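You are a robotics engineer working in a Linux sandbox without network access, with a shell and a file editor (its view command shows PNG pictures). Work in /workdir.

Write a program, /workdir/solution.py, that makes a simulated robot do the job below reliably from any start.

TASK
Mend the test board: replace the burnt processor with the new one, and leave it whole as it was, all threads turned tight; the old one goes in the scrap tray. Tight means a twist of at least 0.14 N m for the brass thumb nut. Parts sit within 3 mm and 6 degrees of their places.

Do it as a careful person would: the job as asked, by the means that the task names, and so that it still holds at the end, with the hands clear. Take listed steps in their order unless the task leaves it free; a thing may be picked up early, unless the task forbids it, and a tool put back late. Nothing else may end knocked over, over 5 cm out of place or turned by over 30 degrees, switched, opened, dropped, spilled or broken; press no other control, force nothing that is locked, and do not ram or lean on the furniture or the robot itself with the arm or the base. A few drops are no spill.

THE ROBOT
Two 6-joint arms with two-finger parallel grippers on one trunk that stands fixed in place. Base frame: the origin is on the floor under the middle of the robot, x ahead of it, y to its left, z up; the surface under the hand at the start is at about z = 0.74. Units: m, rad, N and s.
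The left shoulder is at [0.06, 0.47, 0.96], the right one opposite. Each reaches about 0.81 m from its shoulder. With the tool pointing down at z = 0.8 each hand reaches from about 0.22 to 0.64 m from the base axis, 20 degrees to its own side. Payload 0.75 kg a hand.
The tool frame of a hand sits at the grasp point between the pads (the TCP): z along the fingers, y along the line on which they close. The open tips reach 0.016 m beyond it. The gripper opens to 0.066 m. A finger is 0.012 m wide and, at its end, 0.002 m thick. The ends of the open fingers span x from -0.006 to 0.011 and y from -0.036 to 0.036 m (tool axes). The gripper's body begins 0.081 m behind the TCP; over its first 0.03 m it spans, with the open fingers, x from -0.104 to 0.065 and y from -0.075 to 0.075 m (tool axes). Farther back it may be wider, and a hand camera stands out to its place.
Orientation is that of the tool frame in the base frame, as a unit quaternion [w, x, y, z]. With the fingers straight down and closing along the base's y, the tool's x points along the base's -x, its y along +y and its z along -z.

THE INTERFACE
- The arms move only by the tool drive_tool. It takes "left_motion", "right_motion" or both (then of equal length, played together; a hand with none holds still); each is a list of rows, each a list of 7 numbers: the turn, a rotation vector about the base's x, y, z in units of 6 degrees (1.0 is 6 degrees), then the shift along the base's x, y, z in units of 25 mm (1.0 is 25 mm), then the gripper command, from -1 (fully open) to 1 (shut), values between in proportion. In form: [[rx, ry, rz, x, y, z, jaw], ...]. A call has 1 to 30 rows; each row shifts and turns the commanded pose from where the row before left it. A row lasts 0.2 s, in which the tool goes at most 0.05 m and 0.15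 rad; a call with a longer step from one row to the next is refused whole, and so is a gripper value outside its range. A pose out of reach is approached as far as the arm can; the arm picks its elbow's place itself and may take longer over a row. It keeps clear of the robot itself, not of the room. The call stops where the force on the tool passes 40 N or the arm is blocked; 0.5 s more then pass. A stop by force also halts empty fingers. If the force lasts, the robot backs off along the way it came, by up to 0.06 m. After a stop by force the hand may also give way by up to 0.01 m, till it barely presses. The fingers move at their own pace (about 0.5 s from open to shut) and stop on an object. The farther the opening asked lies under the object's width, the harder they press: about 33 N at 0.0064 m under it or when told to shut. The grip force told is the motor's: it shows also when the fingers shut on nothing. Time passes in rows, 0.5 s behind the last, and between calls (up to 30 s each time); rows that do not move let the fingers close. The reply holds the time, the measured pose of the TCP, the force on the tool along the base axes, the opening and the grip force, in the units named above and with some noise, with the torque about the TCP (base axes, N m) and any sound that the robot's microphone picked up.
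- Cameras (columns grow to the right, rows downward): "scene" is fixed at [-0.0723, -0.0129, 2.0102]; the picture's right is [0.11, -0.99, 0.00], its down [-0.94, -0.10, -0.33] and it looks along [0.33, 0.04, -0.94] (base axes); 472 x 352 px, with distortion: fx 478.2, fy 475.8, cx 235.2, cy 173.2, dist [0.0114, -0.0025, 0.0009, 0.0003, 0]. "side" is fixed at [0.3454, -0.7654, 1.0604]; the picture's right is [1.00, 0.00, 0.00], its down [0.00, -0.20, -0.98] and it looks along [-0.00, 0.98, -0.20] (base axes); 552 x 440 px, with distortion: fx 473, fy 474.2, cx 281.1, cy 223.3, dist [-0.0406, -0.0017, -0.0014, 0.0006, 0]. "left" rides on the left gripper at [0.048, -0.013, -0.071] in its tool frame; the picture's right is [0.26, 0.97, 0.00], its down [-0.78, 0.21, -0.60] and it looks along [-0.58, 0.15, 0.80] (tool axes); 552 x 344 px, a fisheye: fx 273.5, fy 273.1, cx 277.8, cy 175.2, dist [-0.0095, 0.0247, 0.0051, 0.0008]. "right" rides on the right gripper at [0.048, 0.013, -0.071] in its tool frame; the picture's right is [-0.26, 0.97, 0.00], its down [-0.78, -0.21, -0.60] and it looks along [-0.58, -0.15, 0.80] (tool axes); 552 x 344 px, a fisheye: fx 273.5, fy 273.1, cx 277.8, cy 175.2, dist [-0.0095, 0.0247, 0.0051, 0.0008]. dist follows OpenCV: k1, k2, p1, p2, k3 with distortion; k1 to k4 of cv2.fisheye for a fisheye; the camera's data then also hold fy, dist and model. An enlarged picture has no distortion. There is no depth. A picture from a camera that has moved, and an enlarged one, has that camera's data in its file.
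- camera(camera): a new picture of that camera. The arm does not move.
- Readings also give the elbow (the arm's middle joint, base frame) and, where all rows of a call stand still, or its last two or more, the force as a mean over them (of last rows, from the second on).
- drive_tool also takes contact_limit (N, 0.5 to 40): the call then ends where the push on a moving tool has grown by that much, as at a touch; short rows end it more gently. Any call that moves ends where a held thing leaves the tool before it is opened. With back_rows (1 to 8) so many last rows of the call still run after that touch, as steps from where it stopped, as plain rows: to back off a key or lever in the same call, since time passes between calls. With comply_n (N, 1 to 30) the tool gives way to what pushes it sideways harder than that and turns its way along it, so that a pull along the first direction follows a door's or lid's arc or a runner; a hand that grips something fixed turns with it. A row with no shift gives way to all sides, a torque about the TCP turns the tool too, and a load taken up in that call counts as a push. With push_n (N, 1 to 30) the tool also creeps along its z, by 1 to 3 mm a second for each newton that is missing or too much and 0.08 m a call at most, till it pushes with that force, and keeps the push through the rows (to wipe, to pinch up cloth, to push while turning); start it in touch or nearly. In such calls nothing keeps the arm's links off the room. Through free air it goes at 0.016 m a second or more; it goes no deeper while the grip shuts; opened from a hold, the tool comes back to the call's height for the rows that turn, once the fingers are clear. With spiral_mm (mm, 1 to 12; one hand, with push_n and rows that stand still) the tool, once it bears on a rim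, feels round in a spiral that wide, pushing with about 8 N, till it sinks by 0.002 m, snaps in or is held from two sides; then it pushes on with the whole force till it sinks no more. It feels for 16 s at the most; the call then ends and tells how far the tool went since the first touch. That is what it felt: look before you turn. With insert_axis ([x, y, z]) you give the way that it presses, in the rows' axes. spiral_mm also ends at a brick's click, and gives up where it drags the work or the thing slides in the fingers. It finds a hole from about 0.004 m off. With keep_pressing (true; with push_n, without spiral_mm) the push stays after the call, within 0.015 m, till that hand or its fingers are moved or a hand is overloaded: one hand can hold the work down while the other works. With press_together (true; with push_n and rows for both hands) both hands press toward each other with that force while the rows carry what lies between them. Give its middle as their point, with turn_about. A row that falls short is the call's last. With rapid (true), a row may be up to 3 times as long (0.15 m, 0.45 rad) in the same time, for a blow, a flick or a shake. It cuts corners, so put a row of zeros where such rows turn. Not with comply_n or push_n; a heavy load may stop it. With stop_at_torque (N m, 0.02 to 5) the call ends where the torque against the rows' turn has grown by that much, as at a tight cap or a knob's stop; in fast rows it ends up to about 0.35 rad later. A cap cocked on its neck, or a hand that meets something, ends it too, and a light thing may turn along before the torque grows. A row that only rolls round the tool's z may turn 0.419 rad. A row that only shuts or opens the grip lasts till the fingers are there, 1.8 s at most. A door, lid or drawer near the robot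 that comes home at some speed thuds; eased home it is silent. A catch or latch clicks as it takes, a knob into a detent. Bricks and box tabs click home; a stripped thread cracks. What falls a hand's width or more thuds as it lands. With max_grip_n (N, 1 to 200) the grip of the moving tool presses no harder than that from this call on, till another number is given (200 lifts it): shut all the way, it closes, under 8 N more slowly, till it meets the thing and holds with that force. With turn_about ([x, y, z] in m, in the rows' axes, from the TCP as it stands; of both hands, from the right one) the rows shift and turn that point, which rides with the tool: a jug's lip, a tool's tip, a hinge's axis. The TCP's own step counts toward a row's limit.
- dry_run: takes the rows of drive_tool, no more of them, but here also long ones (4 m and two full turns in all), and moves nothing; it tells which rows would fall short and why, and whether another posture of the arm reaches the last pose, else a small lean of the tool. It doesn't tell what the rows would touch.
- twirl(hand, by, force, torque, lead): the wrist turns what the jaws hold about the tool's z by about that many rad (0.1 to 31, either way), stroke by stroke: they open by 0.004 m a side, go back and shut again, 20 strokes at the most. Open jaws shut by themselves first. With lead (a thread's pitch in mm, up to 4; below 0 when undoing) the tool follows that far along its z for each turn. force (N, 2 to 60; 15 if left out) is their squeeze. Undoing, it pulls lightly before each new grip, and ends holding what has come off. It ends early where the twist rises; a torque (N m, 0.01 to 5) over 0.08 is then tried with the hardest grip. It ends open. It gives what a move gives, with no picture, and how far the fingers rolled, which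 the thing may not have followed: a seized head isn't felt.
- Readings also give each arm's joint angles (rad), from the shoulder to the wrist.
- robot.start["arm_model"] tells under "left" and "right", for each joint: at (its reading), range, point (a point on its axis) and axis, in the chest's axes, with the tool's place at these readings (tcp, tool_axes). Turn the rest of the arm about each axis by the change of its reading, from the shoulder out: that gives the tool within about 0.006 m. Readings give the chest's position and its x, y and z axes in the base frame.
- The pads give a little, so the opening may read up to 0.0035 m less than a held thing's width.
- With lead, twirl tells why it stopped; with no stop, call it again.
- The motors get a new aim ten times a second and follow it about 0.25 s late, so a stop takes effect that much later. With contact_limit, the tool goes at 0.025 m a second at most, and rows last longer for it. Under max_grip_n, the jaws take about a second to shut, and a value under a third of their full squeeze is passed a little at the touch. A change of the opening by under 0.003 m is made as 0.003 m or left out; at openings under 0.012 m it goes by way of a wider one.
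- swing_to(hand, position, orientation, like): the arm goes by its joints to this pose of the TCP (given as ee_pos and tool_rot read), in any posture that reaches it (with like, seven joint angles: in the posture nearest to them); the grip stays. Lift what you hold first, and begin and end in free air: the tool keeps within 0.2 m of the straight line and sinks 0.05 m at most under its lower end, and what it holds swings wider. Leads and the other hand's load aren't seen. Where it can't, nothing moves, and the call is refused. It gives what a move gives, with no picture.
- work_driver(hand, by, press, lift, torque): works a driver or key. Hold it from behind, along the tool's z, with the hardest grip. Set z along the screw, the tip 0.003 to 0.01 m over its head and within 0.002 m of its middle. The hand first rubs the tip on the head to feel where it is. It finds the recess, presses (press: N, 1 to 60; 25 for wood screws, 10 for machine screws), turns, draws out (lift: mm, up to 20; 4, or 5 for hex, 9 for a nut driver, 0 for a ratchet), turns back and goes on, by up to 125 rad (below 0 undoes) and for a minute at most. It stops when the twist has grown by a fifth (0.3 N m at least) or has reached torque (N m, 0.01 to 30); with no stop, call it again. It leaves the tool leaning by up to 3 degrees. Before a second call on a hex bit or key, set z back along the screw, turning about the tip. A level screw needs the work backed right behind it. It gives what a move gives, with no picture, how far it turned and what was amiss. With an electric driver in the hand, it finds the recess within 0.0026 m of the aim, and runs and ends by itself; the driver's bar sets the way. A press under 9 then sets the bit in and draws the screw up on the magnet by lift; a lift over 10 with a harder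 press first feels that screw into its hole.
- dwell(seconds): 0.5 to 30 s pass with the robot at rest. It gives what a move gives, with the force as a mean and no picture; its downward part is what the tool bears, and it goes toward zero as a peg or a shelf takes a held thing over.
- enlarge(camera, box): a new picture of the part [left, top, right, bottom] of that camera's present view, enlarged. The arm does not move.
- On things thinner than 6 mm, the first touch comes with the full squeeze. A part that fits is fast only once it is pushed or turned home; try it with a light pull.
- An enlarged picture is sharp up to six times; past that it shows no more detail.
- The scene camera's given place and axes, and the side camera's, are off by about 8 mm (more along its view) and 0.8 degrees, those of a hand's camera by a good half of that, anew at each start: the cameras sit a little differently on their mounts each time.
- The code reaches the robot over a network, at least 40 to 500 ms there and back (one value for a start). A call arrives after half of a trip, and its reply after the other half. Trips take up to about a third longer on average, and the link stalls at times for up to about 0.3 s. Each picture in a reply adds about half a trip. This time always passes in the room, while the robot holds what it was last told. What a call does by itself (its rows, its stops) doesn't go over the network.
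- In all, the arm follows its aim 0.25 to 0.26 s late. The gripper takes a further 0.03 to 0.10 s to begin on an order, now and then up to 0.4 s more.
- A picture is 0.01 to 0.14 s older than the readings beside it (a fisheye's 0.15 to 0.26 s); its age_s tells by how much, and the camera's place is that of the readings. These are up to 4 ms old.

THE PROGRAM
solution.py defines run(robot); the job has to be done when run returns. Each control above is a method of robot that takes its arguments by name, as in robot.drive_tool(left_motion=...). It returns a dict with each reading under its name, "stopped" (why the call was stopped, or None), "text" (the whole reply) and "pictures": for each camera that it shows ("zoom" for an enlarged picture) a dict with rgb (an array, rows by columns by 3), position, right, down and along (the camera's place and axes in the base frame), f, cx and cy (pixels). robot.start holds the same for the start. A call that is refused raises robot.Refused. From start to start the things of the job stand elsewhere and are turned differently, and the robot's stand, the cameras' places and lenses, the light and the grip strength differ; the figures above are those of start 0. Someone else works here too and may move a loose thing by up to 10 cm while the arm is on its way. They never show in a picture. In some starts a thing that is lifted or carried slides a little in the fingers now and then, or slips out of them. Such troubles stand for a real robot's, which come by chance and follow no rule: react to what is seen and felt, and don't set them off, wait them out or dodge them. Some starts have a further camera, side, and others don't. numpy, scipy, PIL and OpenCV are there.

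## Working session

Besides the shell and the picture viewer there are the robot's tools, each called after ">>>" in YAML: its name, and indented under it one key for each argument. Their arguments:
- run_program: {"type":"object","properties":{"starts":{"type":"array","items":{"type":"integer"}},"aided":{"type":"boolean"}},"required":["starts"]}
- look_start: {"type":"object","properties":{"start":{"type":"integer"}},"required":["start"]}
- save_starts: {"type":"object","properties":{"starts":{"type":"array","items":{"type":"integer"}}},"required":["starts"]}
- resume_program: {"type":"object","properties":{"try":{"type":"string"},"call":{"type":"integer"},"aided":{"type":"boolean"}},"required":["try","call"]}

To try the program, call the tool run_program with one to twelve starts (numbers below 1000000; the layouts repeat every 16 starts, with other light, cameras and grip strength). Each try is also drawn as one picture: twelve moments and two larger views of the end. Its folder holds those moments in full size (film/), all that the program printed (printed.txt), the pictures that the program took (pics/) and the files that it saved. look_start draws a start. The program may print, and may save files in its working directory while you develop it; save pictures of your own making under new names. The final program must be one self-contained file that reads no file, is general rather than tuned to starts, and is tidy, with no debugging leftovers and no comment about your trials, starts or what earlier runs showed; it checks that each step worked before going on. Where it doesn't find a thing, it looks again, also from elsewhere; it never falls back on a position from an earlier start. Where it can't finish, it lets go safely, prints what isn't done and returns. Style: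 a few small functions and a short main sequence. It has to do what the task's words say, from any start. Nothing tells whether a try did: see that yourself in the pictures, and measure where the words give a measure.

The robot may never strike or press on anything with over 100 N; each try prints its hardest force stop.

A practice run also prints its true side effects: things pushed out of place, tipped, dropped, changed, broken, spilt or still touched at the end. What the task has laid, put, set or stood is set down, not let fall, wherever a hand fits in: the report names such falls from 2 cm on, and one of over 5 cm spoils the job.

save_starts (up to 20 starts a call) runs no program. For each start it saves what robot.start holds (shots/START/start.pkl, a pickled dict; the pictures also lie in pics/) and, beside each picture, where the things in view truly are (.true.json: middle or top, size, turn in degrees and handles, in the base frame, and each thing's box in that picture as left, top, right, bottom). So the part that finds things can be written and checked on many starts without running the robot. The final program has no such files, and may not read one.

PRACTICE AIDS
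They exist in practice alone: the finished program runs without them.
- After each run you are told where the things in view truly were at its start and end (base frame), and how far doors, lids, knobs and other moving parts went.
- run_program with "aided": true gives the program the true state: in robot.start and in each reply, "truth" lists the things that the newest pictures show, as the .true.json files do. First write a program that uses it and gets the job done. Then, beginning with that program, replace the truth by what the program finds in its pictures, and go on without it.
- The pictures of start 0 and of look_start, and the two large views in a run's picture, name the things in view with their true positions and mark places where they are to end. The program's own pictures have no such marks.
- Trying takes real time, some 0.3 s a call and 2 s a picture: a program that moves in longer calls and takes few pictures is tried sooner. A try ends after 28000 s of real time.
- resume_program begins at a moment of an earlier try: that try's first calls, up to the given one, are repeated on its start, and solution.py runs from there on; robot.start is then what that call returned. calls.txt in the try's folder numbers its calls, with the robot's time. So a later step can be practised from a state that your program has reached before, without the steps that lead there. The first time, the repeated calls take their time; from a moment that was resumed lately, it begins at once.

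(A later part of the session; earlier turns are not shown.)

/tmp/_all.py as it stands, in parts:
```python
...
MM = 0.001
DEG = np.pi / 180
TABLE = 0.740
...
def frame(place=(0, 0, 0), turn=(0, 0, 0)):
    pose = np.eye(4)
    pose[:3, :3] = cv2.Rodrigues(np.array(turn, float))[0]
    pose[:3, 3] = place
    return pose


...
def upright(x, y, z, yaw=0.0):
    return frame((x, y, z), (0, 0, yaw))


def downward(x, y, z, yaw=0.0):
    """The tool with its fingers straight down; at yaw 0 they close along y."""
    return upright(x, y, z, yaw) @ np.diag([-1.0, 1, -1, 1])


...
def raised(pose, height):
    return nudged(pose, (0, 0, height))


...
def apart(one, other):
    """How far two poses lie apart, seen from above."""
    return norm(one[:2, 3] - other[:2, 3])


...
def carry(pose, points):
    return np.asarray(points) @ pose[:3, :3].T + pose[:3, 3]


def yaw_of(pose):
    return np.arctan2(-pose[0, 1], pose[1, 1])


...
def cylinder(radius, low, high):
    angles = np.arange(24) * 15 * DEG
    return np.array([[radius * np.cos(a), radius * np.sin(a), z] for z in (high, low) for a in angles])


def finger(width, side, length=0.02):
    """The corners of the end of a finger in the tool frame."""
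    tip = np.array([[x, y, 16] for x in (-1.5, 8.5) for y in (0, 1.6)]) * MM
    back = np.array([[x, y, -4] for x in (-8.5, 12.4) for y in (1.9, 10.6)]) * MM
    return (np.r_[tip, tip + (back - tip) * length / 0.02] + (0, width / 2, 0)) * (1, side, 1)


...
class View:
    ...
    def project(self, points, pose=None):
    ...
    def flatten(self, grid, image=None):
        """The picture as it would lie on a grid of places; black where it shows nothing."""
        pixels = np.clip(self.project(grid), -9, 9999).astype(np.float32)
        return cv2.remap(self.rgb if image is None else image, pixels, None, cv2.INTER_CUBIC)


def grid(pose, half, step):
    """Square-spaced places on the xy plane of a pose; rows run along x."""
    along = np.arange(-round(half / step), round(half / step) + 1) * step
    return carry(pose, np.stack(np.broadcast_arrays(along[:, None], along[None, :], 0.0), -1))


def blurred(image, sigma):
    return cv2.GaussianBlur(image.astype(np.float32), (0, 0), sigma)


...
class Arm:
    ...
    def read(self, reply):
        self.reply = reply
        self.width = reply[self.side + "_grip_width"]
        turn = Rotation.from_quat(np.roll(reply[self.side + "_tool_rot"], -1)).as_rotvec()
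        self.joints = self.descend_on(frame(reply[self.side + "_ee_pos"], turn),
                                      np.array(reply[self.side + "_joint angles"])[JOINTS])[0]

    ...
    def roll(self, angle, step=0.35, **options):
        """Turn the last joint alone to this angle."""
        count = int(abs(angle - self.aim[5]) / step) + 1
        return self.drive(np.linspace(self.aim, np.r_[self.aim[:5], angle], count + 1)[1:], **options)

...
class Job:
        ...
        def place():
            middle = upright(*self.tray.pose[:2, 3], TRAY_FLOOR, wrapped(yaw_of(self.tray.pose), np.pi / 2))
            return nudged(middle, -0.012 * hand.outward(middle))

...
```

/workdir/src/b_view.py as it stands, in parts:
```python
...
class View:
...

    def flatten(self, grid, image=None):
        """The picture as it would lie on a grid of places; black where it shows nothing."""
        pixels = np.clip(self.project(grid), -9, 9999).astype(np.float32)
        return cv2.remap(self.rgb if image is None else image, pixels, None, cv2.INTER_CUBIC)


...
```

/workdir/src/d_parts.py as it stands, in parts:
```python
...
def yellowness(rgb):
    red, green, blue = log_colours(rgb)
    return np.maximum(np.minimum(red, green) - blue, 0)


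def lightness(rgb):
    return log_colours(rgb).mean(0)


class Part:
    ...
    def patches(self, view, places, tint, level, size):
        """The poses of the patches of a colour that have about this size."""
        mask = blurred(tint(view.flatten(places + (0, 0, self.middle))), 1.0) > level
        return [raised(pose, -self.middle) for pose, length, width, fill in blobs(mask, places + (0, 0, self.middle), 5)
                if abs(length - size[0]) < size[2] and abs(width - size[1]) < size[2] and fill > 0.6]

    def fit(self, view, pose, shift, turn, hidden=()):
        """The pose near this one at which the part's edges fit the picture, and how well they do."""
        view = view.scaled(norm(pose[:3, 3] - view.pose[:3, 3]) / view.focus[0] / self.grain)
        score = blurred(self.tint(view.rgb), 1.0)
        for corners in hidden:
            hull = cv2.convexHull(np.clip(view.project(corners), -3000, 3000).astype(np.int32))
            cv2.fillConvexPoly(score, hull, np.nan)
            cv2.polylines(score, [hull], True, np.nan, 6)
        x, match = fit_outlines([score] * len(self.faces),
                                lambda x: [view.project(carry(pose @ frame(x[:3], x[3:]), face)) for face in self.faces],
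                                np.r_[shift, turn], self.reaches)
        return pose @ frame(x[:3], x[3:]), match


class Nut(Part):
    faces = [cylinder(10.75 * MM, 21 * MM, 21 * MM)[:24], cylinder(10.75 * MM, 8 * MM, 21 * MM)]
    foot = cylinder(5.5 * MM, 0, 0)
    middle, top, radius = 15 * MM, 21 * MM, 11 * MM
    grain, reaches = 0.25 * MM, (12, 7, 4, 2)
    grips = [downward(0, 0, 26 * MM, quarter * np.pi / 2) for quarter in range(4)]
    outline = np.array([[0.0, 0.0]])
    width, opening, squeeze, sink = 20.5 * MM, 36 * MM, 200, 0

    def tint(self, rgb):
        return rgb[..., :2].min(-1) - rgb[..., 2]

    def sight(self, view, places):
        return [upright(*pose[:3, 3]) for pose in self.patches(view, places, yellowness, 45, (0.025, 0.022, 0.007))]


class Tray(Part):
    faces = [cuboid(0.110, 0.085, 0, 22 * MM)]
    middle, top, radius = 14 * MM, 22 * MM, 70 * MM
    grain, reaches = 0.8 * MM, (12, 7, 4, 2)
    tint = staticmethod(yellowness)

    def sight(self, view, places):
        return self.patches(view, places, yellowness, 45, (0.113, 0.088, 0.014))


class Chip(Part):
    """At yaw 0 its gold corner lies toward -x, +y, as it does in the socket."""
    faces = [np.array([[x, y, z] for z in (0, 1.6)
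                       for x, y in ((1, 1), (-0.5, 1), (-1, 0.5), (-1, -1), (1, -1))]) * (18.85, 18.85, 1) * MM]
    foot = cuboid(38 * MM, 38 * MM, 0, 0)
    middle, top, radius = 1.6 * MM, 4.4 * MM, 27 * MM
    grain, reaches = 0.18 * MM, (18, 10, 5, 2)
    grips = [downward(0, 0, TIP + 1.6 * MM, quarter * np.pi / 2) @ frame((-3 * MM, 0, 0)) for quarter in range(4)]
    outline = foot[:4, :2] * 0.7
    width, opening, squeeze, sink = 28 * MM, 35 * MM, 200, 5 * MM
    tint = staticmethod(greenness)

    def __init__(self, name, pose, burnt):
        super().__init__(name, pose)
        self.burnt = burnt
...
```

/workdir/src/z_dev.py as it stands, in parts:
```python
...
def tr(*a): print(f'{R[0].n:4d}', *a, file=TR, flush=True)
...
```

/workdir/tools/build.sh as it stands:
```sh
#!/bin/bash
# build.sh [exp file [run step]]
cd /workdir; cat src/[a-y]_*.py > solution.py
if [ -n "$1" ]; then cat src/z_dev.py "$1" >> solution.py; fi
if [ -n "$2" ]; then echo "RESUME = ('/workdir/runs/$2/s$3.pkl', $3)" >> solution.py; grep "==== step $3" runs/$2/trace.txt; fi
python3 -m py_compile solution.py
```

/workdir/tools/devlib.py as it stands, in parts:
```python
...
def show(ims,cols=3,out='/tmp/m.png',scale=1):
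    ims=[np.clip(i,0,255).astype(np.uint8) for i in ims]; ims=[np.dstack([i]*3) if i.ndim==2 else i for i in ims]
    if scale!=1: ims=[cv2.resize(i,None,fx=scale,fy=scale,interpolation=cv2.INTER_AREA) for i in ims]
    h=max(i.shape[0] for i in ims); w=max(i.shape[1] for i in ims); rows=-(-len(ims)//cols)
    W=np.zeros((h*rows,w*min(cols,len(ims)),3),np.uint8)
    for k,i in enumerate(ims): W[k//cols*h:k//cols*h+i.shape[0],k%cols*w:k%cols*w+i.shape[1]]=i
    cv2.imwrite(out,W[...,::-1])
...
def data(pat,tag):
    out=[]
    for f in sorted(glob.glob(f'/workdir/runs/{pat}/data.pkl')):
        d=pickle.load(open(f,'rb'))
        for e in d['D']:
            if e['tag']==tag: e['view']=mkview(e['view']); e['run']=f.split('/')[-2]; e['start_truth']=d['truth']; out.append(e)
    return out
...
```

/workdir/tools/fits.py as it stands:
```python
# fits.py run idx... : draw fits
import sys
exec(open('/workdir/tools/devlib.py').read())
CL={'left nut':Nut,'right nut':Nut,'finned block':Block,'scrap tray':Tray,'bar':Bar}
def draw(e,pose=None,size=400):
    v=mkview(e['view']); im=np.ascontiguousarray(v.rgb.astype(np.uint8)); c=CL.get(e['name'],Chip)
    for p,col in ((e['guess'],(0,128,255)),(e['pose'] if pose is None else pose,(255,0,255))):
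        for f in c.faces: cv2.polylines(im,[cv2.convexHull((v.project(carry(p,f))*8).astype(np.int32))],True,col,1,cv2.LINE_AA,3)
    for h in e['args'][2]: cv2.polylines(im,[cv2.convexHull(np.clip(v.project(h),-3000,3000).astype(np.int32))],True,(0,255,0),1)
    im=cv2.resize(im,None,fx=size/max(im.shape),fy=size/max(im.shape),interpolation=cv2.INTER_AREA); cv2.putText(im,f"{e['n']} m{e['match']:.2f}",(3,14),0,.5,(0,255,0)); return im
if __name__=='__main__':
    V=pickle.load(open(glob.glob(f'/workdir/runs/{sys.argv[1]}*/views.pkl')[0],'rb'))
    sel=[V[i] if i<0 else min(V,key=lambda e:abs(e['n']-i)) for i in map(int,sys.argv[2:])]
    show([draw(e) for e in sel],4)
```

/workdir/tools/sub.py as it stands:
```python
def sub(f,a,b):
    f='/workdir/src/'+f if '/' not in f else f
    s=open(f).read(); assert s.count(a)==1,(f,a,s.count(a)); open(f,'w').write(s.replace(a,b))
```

>>> resume_program:
  try: "032_start0"
  call: 424
  aided: true

```text
start 0: the program ran to its end; ended at 635 s after 48 calls; force stops 0; side effects: none; picture: runs/034_start0/film.png
truly, at the start (base frame, m): new processor middle [0.267, 0.008, 0.755], turned -86.0 degrees; finned aluminium block middle [0.412, 0.112, 0.78], turned -90.0 degrees; black clamp bar middle [0.412, 0.112, 0.773], turned -90.0 degrees; brass thumb nut middle [0.412, 0.172, 0.788], turned -90.0 degrees; brass thumb nut middle [0.412, 0.052, 0.788], turned -90.0 degrees; rig scrap top [0.437, -0.088, 0.744], turned -90.0 degrees; pink chip rest middle [0.262, 0.317, 0.746], turned -90.0 degrees; pink chip rest middle [0.267, 0.008, 0.746], turned -86.0 degrees; scrap tray middle [0.437, -0.088, 0.751], turned -90.0 degrees; swab tube middle [0.315, 0.507, 0.781], turned -90.0 degrees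; black blower middle [0.267, -0.265, 0.745], turned -98.0 degrees; disk caddy middle [0.387, -0.263, 0.745], turned -87.0 degrees; test board leaflet middle [0.689, 0.059, 0.873], turned -72.0 degrees; green swab lid middle [0.315, 0.563, 0.748], turned -90.0 degrees; yellow dusting brush middle [0.315, 0.62, 0.785], turned -90.0 degrees
truly, at the end (base frame, m): finned aluminium block middle [0.412, 0.112, 0.78], turned -90.0 degrees; black clamp bar middle [0.413, 0.111, 0.774], turned -90.0 degrees; brass thumb nut middle [0.294, 0.252, 0.75], turned 58.0 degrees; brass thumb nut middle [0.292, 0.172, 0.75], turned 101.0 degrees; burnt processor middle [0.433, -0.082, 0.746], turned -90.0 degrees; rig scrap top [0.437, -0.088, 0.744], turned -90.0 degrees; pink chip rest middle [0.262, 0.317, 0.746], turned -90.0 degrees; pink chip rest middle [0.267, 0.008, 0.746], turned -86.0 degrees; blue main board middle [0.327, -0.41, 0.748], turned -88.0 degrees; scrap tray middle [0.437, -0.088, 0.751], turned -90.0 degrees; swab tube middle [0.315, 0.507, 0.781], turned -90.0 degrees; pink cooler rest middle [0.497, -0.36, 0.748], turned -90.0 degrees; black blower middle [0.267, -0.265, 0.745], turned -98.0 degrees; disk caddy middle [0.387, -0.263, 0.745], turned -87.0 degrees; copper heat pipe middle [0.497, -0.358, 0.753], turned -90.0 degrees; right lid hinge middle [0.597, -0.465, 0.766], turned -85.0 degrees
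```

```bash
cd /workdir && cat runs/03[34]*/trace.txt | cut -c1-400; cat > /tmp/t.py <<'E'
exec(open('/workdir/tools/devlib.py').read())
ims=[]
for tag in ('scene2','hover','near'):
    for e in data('03[34]*',tag): ims.append(cv2.resize(e['view'].rgb,(200,200),interpolation=cv2.INTER_AREA))
show(ims,8)
E
python3 /tmp/t.py
```

```text
 416 [{'name': 'brass thumb nut', 'centre': [0.38, 0.28, 0.751], 'size': [0.022, 0.022, 0.021], 'yaw': 87.0, 'tilt': 90, 'foot_top_z': [0.738, 0.764]}, {'name': 'brass thumb nut', 'centre': [0.256, 0.246, 0.75], 'size': [0.022, 0.022, 0.021], 'yaw': 76.0, 'tilt': 0, 'foot_top_z': [0.74, 0.761]}]
 431 locate: FAILED
 416 [{'name': 'brass thumb nut', 'centre': [0.294, 0.252, 0.75], 'size': [0.022, 0.022, 0.021], 'yaw': 58.0, 'tilt': 0, 'foot_top_z': [0.74, 0.761]}, {'name': 'brass thumb nut', 'centre': [0.292, 0.172, 0.75], 'size': [0.022, 0.022, 0.021], 'yaw': 101.0, 'tilt': 180, 'foot_top_z': [0.74, 0.761]}]
 434 locate: FAILED
```

View /tmp/m.png

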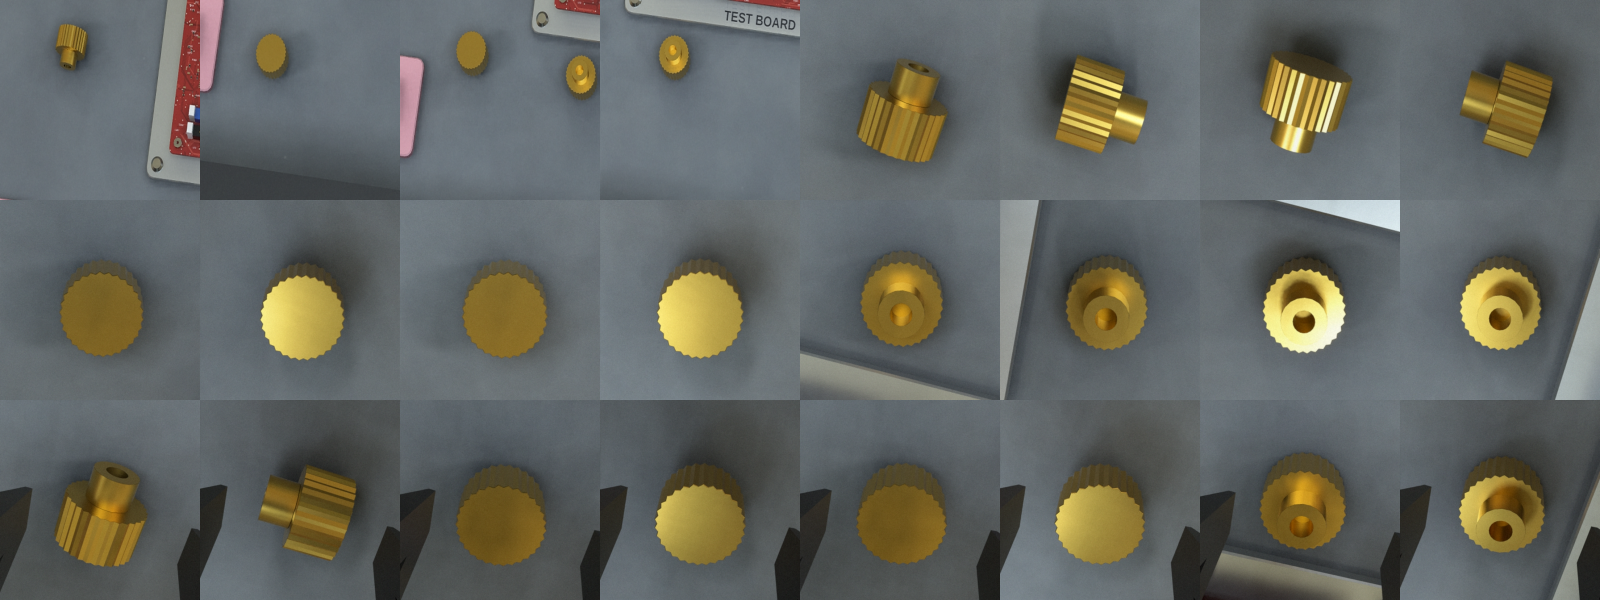

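```bash
cd /workdir && python3 - <<'E'
exec(open('/workdir/tools/sub.py').read())
s=open('src/d_parts.py').read()
a=s.index('class Nut(Part)'); b=s.index('class Tray(Part)')
s=s[:a]+'''class Nut(Part):
    """A fallen nut is tipped about its y axis: by a quarter turn it lies, by half a turn it stands on its head."""
    head, boss = cylinder(10.75 * MM, 8 * MM, 21 * MM), cylinder(5.5 * MM, 0, 8 * MM)
    centre = frame((0, 0, 14.5 * MM))
    foot = np.r_[head, boss]
    middle, top, radius = 14 * MM, 21 * MM, 11 * MM
    grain, reaches = 0.25 * MM, (12, 7, 4, 2)
    outline = np.array([[0.0, 0.0]])
    width, opening, squeeze, sink = 20.5 * MM, 36 * MM, 200, 0

    def tint(self, rgb):
        return rgb[..., :2].min(-1) - rgb[..., 2] if self.tipping() < 1 else np.minimum(yellowness(rgb), 60)

    def tipping(self):
        return round(np.arccos(np.clip(self.pose[2, 2], -1, 1)) / (np.pi / 2)) * np.pi / 2

    @property
    def faces(self):
        return [self.head[:24], self.head] if self.tipping() < 1 else [self.head, self.foot]

    @property
    def grips(self):
        return [self.grip(self.tipping(), yaw) for yaw in np.arange(0, 4, 2 if self.tipping() else 1) * np.pi / 2]

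    def grip(self, tipping, yaw=0.0):
        """The grip across the head in which the tool points down when the nut is tipped by this angle."""
        return self.centre @ frame(turn=(0, -tipping, 0)) @ downward(0, 0, 11.5 * MM, yaw) @ frame(
            (-3 * MM * (tipping > 0), 0, 0))

    def tipped(self, place, tipping):
        """Its pose when it rests with its head over this place."""
        pose = place @ frame(turn=(0, tipping, 0)) @ inv(self.centre)
        return raised(pose, place[2, 3] - carry(pose, self.foot)[:, 2].min())

    def likeness(self, view, mask, pose):
        drawn = np.zeros(mask.shape, np.uint8)
        for body in (self.head, self.boss):
            cv2.fillConvexPoly(drawn, cv2.convexHull(np.rint(view.project(carry(pose, body))).astype(np.int32)), 1)
        return (mask & drawn).sum() / max((mask | drawn).sum(), 1)

    def sight(self, view, places):
        found = []
        for patch in self.patches(view, places, yellowness, 35, (0.025, 0.022, 0.008)):
            spot = upright(*patch[:3, 3], yaw_of(self.pose))
            face = lightness(view.flatten(grid(raised(spot, self.top), 5 * MM, MM / 2)))
            if (face - blurred(face, 3)).std() < 3:
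                found.append(spot)
                continue
            near = np.zeros(view.rgb.shape[:2], np.uint8)
            cv2.fillConvexPoly(near, cv2.convexHull(np.rint(view.project(
                carry(spot, cylinder(18 * MM, 0, self.top)))).astype(np.int32)), 1)
            mask = near & (blurred(yellowness(view.rgb), 1.0) > 35)
            lying = [self.tipped(spot @ upright(0, 0, 0, yaw) @ frame((2.5 * MM, 0, 0)), np.pi / 2)
                     for yaw in np.arange(36) * 10 * DEG]
            found.append(max([self.tipped(spot, np.pi), *lying], key=lambda pose: self.likeness(view, mask, pose)))
        return found


'''+s[b:]
open('src/d_parts.py','w').write(s)
E
cat > /tmp/t.py <<'E'
exec(open('/workdir/tools/fits.py').read().split("if __name__")[0])
ims=[]
O=np.array([.412,.112,0])
for tag in ('scene','hover','near'):
  for e in data('03[34]*',tag):
    v=e['view']; hidden=[carry(e['tool'], finger(e['width'], s, 0.06)) for s in (-1, 1)]
    axis=v.project(np.array([np.array(t['centre'])-O for t in e['truth']])); t=e['truth'][np.argmin(norm(axis-np.array(v.rgb.shape[1::-1])/2,axis=1))]
    p=upright(*(np.array(t['centre'])-O)[:2],TABLE); n=Nut('n',p)
    places=grid(p,.04,.0004); seen=n.sight(v,places)
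    pats=n.patches(v, places, yellowness, 35, (0.025, 0.022, 0.008))
    if not seen: print(tag,'none'); continue
    k=np.argmin([apart(q,p) for q in pats]); n.pose=seen[k]
    face = lightness(v.flatten(grid(raised(upright(*pats[k][:3,3]), n.top), 5 * MM, MM / 2)))
    txt=f"{tag} T{t['tilt']} y{t['yaw']} -> {n.tipping()/DEG:.0f} yaw {yaw_of(n.pose)/DEG:.0f} rough {(face - blurred(face, 3)).std():.1f} {(carry(n.pose,(0,0,.0105))-(np.array(t['centre'])-O))/MM}"
    if tag!='scene':
        q,m=n.fit(v,n.pose,np.array([4,4,8])*MM,np.array([2,2,3])*DEG,hidden)
        txt+=f" fit {(carry(q,(0,0,.0105))-(np.array(t['centre'])-O))/MM} axis {q[:3,2]} m{m:.2f}"
        im=np.ascontiguousarray(v.rgb.astype(np.uint8))
        for pp,col in ((n.pose,(0,128,255)),(q,(255,0,255))):
            for f in (n.head,n.boss): cv2.polylines(im,[cv2.convexHull((v.project(carry(pp,f))*8).astype(np.int32))],True,col,2,cv2.LINE_AA,3)
        ims.append(cv2.resize(im,(200,200),interpolation=cv2.INTER_AREA))
    print(txt)
show(ims,7)
E
python3 /tmp/t.py
```

```text
scene T90 y87.0 -> 90 yaw -10 rough 19.9 [-1.08 -0.14 -0.25]
scene T0 y76.0 -> 0 yaw -0 rough 1.2 [1.  1.  0.5]
scene T0 y58.0 -> 0 yaw -0 rough 1.1 [0.9 1.3 0.5]
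scene T180 y101.0 -> 90 yaw 40 rough 16.9 [-3.01 -1.78  0.75]
hover T90 y87.0 -> 90 yaw -0 rough 14.2 [-0.95  0.67 -0.25] fit [-1.11  0.66  3.53] axis [ 1.   -0.05  0.03] m0.83
hover T90 y87.0 -> 90 yaw -10 rough 24.1 [-1.84  0.53 -0.25] fit [ 0.16 -0.29  4.09] axis [ 1.   -0.07  0.02] m0.83
hover T90 y87.0 -> 90 yaw -0 rough 37.1 [-1.02  0.44 -0.25] fit [0.61 0.46 3.57] axis [ 1.   -0.05 -0.02] m0.84
hover T90 y87.0 -> 90 yaw -10 rough 17.5 [-0.88  1.16 -0.25] fit [0.16 1.18 3.07] axis [ 1.   -0.05  0.05] m0.80
hover T0 y76.0 -> 0 yaw -0 rough 2.8 [1.6 0.2 0.5] fit [-0.38 -0.26  0.31] axis [0.01 0.01 1.  ] m0.99
hover T0 y76.0 -> 0 yaw -0 rough 2.1 [ 0.6 -2.   0.5] fit [-0.07 -0.35  0.14] axis [0.01 0.   1.  ] m0.86
hover T0 y58.0 -> 0 yaw -0 rough 2.7 [1.41 0.76 0.5 ] fit [-0.82  0.35  1.4 ] axis [ 0.01 -0.    1.  ] m0.97
hover T0 y58.0 -> 0 yaw -0 rough 1.8 [-0.  -1.6  0.5] fit [-0.6   0.17  0.72] axis [0.02 0.   1.  ] m0.86
hover T180 y101.0 -> 180 yaw -0 rough 10.7 [-1.  -0.4  0.5] fit [-0.92 -0.41  1.84] axis [ 0.01  0.   -1.  ] m0.94
hover T180 y101.0 -> 180 yaw -0 rough 18.5 [-1.2 -0.4  0.5] fit [-1.2  -0.63  2.41] axis [-0.    0.01 -1.  ] m0.98
hover T180 y101.0 -> 90 yaw 100 rough 41.7 [1.58 0.2  0.75] fit [ 0.96 -0.66  0.44] axis [-0.14  0.99  0.  ] m0.45
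hover T180 y101.0 -> 180 yaw -0 rough 31.8 [-0.6 -0.   0.5] fit [-0.77 -0.27  1.92] axis [ 0.01 -0.01 -1.  ] m0.99
near T90 y87.0 -> 90 yaw -0 rough 12.5 [ 0.02  0.31 -0.25] fit [-0.81  0.31  2.43] axis [ 1.   -0.05  0.03] m0.84
near T90 y87.0 -> 90 yaw -10 rough 12.8 [-0.68  0.66 -0.25] fit [-0.16  0.93  2.31] axis [ 1.   -0.06  0.02] m0.76
near T0 y76.0 -> 90 yaw -0 rough 3.7 [0.3  0.4  0.75] fit [-0.64 -0.46  2.58] axis [ 1.   -0.01  0.03] m0.51
near T0 y76.0 -> 0 yaw -0 rough 2.4 [ 0.02 -1.5   0.5 ] fit [-0.3   0.15  1.34] axis [0.01 0.   1.  ] m0.97
near T0 y58.0 -> 90 yaw 20 rough 3.4 [ 0.29 -0.67  0.75] fit [-0.24 -0.01  1.19] axis [0.94 0.33 0.03] m0.52
near T0 y58.0 -> 0 yaw -0 rough 2.3 [ 0.4 -1.8  0.5] fit [-0.53  0.03  1.4 ] axis [ 0.01 -0.    1.  ] m0.98
near T180 y101.0 -> 90 yaw -0 rough 16.3 [-3.7  -0.    0.75] fit [-1.49 -0.16 -4.33] axis [ 1.   -0.02  0.01] m0.55
near T180 y101.0 -> 90 yaw -90 rough 32.0 [-0.2   2.9   0.75] fit [-0.16  0.88 -4.24] axis [ 0.01 -1.   -0.04] m0.55
```

```bash
cd /workdir && python3 - <<'E'
exec(open('/workdir/tools/sub.py').read())
s=open('src/d_parts.py').read()
a=s.index('    def likeness(self, view, mask, pose)'); b=s.index('class Tray(Part)')
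s=s[:a]+'''    def attitude(self, view, spot):
        """An upright nut shows its plain top; a fallen one is told by its silhouette."""
        face = lightness(view.flatten(grid(raised(spot, self.top), 6 * MM, MM / 4)))
        if (blurred(face, 2) - blurred(face, 8)).std() < 3.5:
            return spot
        near = view.silhouette([carry(spot, cylinder(17 * MM, 0, self.top))])
        mask = near & (blurred(yellowness(view.rgb), 1.5) > 20)
        middle = np.argwhere(mask).mean(0)

        def likeness(pose):
            drawn = view.silhouette([carry(pose, self.head), carry(pose, self.boss)])
            drawn = np.roll(drawn, np.rint(middle - np.argwhere(drawn).mean(0)).astype(int), (0, 1))
            return (mask & drawn).sum() / (mask | drawn).sum()

        lying = [self.tipped(spot @ upright(0, 0, 0, yaw) @ frame((2.5 * MM, 0, 0)), np.pi / 2)
                 for yaw in np.arange(36) * 10 * DEG]
        self.dbg = likeness(self.tipped(spot, np.pi)), max(map(likeness, lying))
        return max([self.tipped(spot, np.pi), *lying], key=likeness)

    def sight(self, view, places):
        return [self.attitude(view, upright(*patch[:3, 3], yaw_of(self.pose)))
                for patch in self.patches(view, places, yellowness, 35, (0.025, 0.022, 0.008))]


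'''+s[b:]
open('src/d_parts.py','w').write(s)
sub('b_view.py','''    def flatten(self''','''    def silhouette(self, bodies):
        """The pixels that convex bodies cover."""
        mask = np.zeros(self.rgb.shape[:2], np.uint8)
        for corners in bodies:
            cv2.fillConvexPoly(mask, cv2.convexHull(np.rint(self.project(corners)).clip(-3000, 3000).astype(np.int32)), 1)
        return mask

    def flatten(self''')
sub('d_parts.py','''        for corners in hidden:
            hull = cv2.convexHull(np.clip(view.project(corners), -3000, 3000).astype(np.int32))
            cv2.fillConvexPoly(score, hull, np.nan)
            cv2.polylines(score, [hull], True, np.nan, 6)
''','''        score[cv2.dilate(view.silhouette(hidden), np.ones((7, 7))) > 0] = np.nan
''')
sub('d_parts.py','np.minimum(yellowness(rgb), 60)','np.minimum(yellowness(rgb), 90)')
sub('/tmp/t.py',"grid(raised(upright(*pats[k][:3,3]), n.top), 5 * MM, MM / 2)))","grid(raised(upright(*pats[k][:3,3]), n.top), 6 * MM, MM / 4)))")
sub('/tmp/t.py',"{(face - blurred(face, 3)).std():.1f}","{(blurred(face,2) - blurred(face, 8)).std():.1f} {np.array(getattr(n,'dbg',0))}")
E
python3 /tmp/t.py
```

```text
scene T90 y87.0 -> 90 yaw -0 rough 14.5 [0.84 0.93] [-1.1  -0.4  -0.25]
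scene T0 y76.0 -> 0 yaw -0 rough 0.8 0 [1.  1.  0.5]
scene T0 y58.0 -> 0 yaw -0 rough 0.9 0 [0.9 1.3 0.5]
scene T180 y101.0 -> 180 yaw -0 rough 13.2 [0.95 0.85] [-1.86 -0.82  0.5 ]
hover T90 y87.0 -> 90 yaw -0 rough 8.8 [0.84 0.95] [-0.95  0.67 -0.25] fit [-0.92  0.7   2.78] axis [ 1.   -0.05  0.03] m0.83
hover T90 y87.0 -> 90 yaw -0 rough 15.0 [0.8  0.93] [-1.86  0.27 -0.25] fit [ 0.03 -0.02  3.  ] axis [ 1.   -0.06  0.02] m0.84
hover T90 y87.0 -> 90 yaw -0 rough 19.4 [0.79 0.9 ] [-1.02  0.44 -0.25] fit [0.41 0.41 2.78] axis [ 1.   -0.05 -0.01] m0.85
hover T90 y87.0 -> 90 yaw -0 rough 11.5 [0.79 0.94] [-0.91  0.9  -0.25] fit [0.08 0.86 2.09] axis [ 1.   -0.05  0.03] m0.81
hover T0 y76.0 -> 0 yaw -0 rough 0.7 0 [1.6 0.2 0.5] fit [-0.38 -0.26  0.31] axis [0.01 0.01 1.  ] m0.99
hover T0 y76.0 -> 0 yaw -0 rough 1.6 0 [ 0.6 -2.   0.5] fit [-0.07 -0.35  0.14] axis [0.01 0.   1.  ] m0.86
hover T0 y58.0 -> 0 yaw -0 rough 0.6 0 [1.41 0.76 0.5 ] fit [-0.82  0.35  1.4 ] axis [ 0.01 -0.    1.  ] m0.97
hover T0 y58.0 -> 0 yaw -0 rough 1.3 0 [-0.  -1.6  0.5] fit [-0.6   0.17  0.72] axis [0.02 0.   1.  ] m0.86
hover T180 y101.0 -> 180 yaw -0 rough 7.8 [0.96 0.84] [-1.  -0.4  0.5] fit [-0.66 -0.35  0.78] axis [ 0.  0. -1.] m0.93
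hover T180 y101.0 -> 180 yaw -0 rough 13.9 [0.96 0.84] [-1.2 -0.4  0.5] fit [-1.27 -0.39  1.51] axis [ 0.    0.01 -1.  ] m0.96
hover T180 y101.0 -> 180 yaw -0 rough 36.7 [0.86 0.81] [1.32 1.67 0.5 ] fit [ 0.06 -0.6   4.2 ] axis [-0.02  0.01 -1.  ] m0.98
hover T180 y101.0 -> 180 yaw -0 rough 26.8 [0.97 0.85] [-0.6 -0.   0.5] fit [-0.77 -0.37  1.56] axis [ 0.01 -0.01 -1.  ] m0.98
near T90 y87.0 -> 90 yaw -0 rough 9.4 [0.83 0.94] [ 0.02  0.31 -0.25] fit [-0.65  0.35  2.04] axis [ 1.   -0.05  0.03] m0.84
near T90 y87.0 -> 90 yaw -0 rough 9.4 [0.78 0.93] [-0.7   0.4  -0.25] fit [0.34 0.86 2.43] axis [ 1.   -0.02  0.08] m0.76
near T0 y76.0 -> 0 yaw -0 rough 1.4 0 [1.8 0.4 0.5] fit [-0.17 -0.43  1.79] axis [0.01 0.   1.  ] m1.00
near T0 y76.0 -> 0 yaw -0 rough 1.6 0 [ 0.02 -1.5   0.5 ] fit [-0.3   0.15  1.34] axis [0.01 0.   1.  ] m0.97
near T0 y58.0 -> 0 yaw -0 rough 1.4 0 [ 1.7  -0.16  0.5 ] fit [-0.45 -0.15  1.52] axis [0.01 0.   1.  ] m0.98
near T0 y58.0 -> 0 yaw -0 rough 1.5 0 [ 0.4 -1.8  0.5] fit [-0.53  0.03  1.4 ] axis [ 0.01 -0.    1.  ] m0.98
near T180 y101.0 -> 180 yaw -0 rough 11.7 [0.97 0.86] [-2.2 -0.   0.5] fit [-0.58 -0.08  2.29] axis [ 0.01  0.   -1.  ] m0.99
near T180 y101.0 -> 180 yaw -0 rough 26.2 [0.97 0.87] [-0.2  1.4  0.5] fit [-0.22 -0.41  2.16] axis [ 0.01 -0.01 -1.  ] m1.00
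```

```bash
cd /workdir && sed -i '/self.dbg = /d' src/d_parts.py && cat > exp/twist.py <<'E'
RESUME = None
def experiment(robot):
    q0 = robot.start['left_joint angles'][6]; cmd = 0; r = robot.start
    def show(tag, r):
        nut = [t for t in r['truth'] if 'nut' in t['name'] and t['centre'][2] > .77]
        tr(f"{tag} cmd {cmd:.2f} lag {(r['left_joint angles'][6] - q0 + cmd) * 1000:.0f} T {r['left_torque']} w {r['left_grip_width']} z {r['left_ee_pos']} nut {[t['yaw'] for t in nut]} {r['stopped']}")
    def turn(a, n=1, still=0, **k):
        return robot.drive_tool(left_motion=[[0, 0, -a / n / (6 * DEG), 0, 0, 0, 1]] * n + [[0, 0, 0, 0, 0, 0, 1]] * still, **k)
    robot.camera(camera='left')
    for i in range(11):
        cmd += 0.15; show('turn', turn(0.15, 2))
        if i % 5 == 0:
            for j in range(3): show('   still', turn(0, 1, 4))
    for j in range(2): show('   dwell', robot.dwell(seconds=2))
    cmd -= 0.06; show('back', turn(-0.06, 2))
    r = turn(0.3, 10, stop_at_torque=0.15); cmd += .3; show('test', r); tr(r['text'][-300:])
E
tools/build.sh exp/twist.py
```

```text
(no output)
```

>>> resume_program:
  try: "032_start0"
  call: 650
  aided: true

```text
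start 0: the program ran to its end; ended at 882 s after 25 calls; force stops 0; side effects: rig nut a is still touched; picture: runs/035_start0/film.png
truly, at the start (base frame, m): new processor middle [0.267, 0.008, 0.755], turned -86.0 degrees; finned aluminium block middle [0.412, 0.112, 0.78], turned -90.0 degrees; black clamp bar middle [0.412, 0.112, 0.773], turned -90.0 degrees; brass thumb nut middle [0.412, 0.172, 0.788], turned -90.0 degrees; brass thumb nut middle [0.412, 0.052, 0.788], turned -90.0 degrees; rig scrap top [0.437, -0.088, 0.744], turned -90.0 degrees; pink chip rest middle [0.262, 0.317, 0.746], turned -90.0 degrees; pink chip rest middle [0.267, 0.008, 0.746], turned -86.0 degrees; scrap tray middle [0.437, -0.088, 0.751], turned -90.0 degrees; swab tube middle [0.315, 0.507, 0.781], turned -90.0 degrees; black blower middle [0.267, -0.265, 0.745], turned -98.0 degrees; disk caddy middle [0.387, -0.263, 0.745], turned -87.0 degrees; test board leaflet middle [0.689, 0.059, 0.873], turned -72.0 degrees; green swab lid middle [0.315, 0.563, 0.748], turned -90.0 degrees; yellow dusting brush middle [0.315, 0.62, 0.785], turned -90.0 degrees
truly, at the end (base frame, m): finned aluminium block middle [0.412, 0.112, 0.781], turned -90.0 degrees; black clamp bar middle [0.411, 0.112, 0.774], turned -90.0 degrees; brass thumb nut middle [0.412, 0.172, 0.787], turned 171.0 degrees; brass thumb nut middle [0.292, 0.172, 0.75], turned 101.0 degrees; burnt processor middle [0.433, -0.082, 0.746], turned -90.0 degrees; rig scrap top [0.437, -0.088, 0.744], turned -90.0 degrees; pink chip rest middle [0.262, 0.317, 0.746], turned -90.0 degrees; pink chip rest middle [0.267, 0.008, 0.746], turned -86.0 degrees; scrap tray middle [0.437,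 -0.088, 0.751], turned -90.0 degrees; test board leaflet middle [0.689, 0.059, 0.873], turned -72.0 degrees; blue main board middle [0.327, -0.41, 0.748], turned -88.0 degrees; swab tube middle [0.315, 0.507, 0.781], turned -90.0 degrees; pink cooler rest middle [0.497, -0.36, 0.748], turned -90.0 degrees; black blower middle [0.267, -0.265, 0.745], turned -98.0 degrees; disk caddy middle [0.387, -0.263, 0.745], turned -87.0 degrees; copper heat pipe middle [0.497, -0.358, 0.753], turned -90.0 degrees
```

```bash
cd /workdir && cat runs/035*/trace.txt | cut -c1-250
```

```text
   2 turn cmd 0.15 lag -0 T [0.07, -0.12, 0.07] w 0.0201 z [0.4135, 0.1771, 0.8048] nut [-122.0] None
   3    still cmd 0.15 lag -2 T [0.1, -0.16, 0.01] w 0.0201 z [0.4135, 0.1772, 0.8048] nut [-122.0] None
   4    still cmd 0.15 lag -3 T [0.1, -0.14, 0.01] w 0.0201 z [0.4135, 0.1772, 0.8048] nut [-122.0] None
   5    still cmd 0.15 lag -3 T [0.09, -0.14, 0.02] w 0.0201 z [0.4135, 0.1772, 0.8048] nut [-122.0] None
   6 turn cmd 0.30 lag 5 T [-0.18, -0.27, 0.11] w 0.0201 z [0.4136, 0.1772, 0.8048] nut [-130.0] None
   7 turn cmd 0.45 lag 9 T [-0.26, -0.12, 0.17] w 0.0201 z [0.4136, 0.1774, 0.8049] nut [-138.0] None
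   8 turn cmd 0.60 lag 17 T [-0.34, -0.14, 0.19] w 0.0201 z [0.4136, 0.1775, 0.8049] nut [-146.0] None
   9 turn cmd 0.75 lag 21 T [-0.26, -0.12, 0.23] w 0.0201 z [0.4137, 0.1776, 0.8049] nut [-153.0] None
  10 turn cmd 0.90 lag 19 T [0.25, 0.2, 0.16] w 0.0201 z [0.414, 0.1775, 0.805] nut [-161.0] None
  11    still cmd 0.90 lag 7 T [0.09, 0.08, 0.05] w 0.0201 z [0.4141, 0.1775, 0.805] nut [-162.0] None
  12    still cmd 0.90 lag 5 T [0.04, 0.0, 0.06] w 0.0201 z [0.4141, 0.1775, 0.805] nut [-162.0] None
  13    still cmd 0.90 lag 5 T [0.08, 0.05, 0.07] w 0.0201 z [0.4141, 0.1775, 0.805] nut [-162.0] None
  14 turn cmd 1.05 lag 34 T [0.0, 0.27, 0.22] w 0.0201 z [0.4142, 0.1778, 0.805] nut [-168.0] None
  15 turn cmd 1.20 lag 41 T [0.2, 0.03, 0.25] w 0.0201 z [0.4144, 0.1779, 0.8051] nut [-174.0] None
  16 turn cmd 1.35 lag 45 T [0.05, -0.07, 0.3] w 0.0201 z [0.4145, 0.1779, 0.8049] nut [-180.0] None
  17 turn cmd 1.50 lag 46 T [0.26, 0.1, 0.27] w 0.0205 z [0.4149, 0.1784, 0.805] nut [176.0] None
  18 turn cmd 1.65 lag 25 T [0.04, 0.19, 0.13] w 0.0201 z [0.4159, 0.1791, 0.8052] nut [172.0] None
  19    still cmd 1.65 lag 25 T [0.29, 0.15, 0.06] w 0.0201 z [0.4159, 0.1792, 0.8052] nut [172.0] None
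  20    still cmd 1.65 lag 24 T [0.33, 0.22, 0.06] w 0.0201 z [0.4159, 0.1792, 0.8052] nut [172.0] None
  21    still cmd 1.65 lag 24 T [0.35, 0.24, 0.04] w 0.0201 z [0.4159, 0.1792, 0.8052] nut [172.0] None
  22    dwell cmd 1.65 lag 22 T [0.3, 0.2, 0.08] w 0.0201 z [0.4159, 0.1792, 0.8052] nut [172.0] None
  23    dwell cmd 1.65 lag 22 T [0.25, 0.19, 0.03] w 0.0201 z [0.416, 0.1793, 0.8052] nut [172.0] None
  24 back cmd 1.59 lag -5 T [-0.08, -0.17, -0.17] w 0.0201 z [0.4161, 0.1795, 0.8052] nut [173.0] None
  25    !! [drive_tool] stopped in row 8 (left hand): the torque grew by the amount asked; the commanded pose is n
  25 test cmd 1.89 lag 136 T [0.15, 0.32, -0.06] w 0.0198 z [0.4178, 0.1801, 0.8048] nut [171.0] stopped in row 8 (left hand): the torque grew by the amount asked; the commanded pose is now the measured one
  25 -0.4591, 1.261]
left joints allow a turn about the tool's z of: [1.222, -4.712]
chest position: [-0.0001, 0.0002, 0.96]
chest axes: [[1.0, 0.0, 0.0001], [0.0, 1.0, 0.0], [-0.0001, 0.0, 1.0]]
stopped in row 8 (left hand): the torque grew by the amount asked; the commanded pose is now the measured one
```

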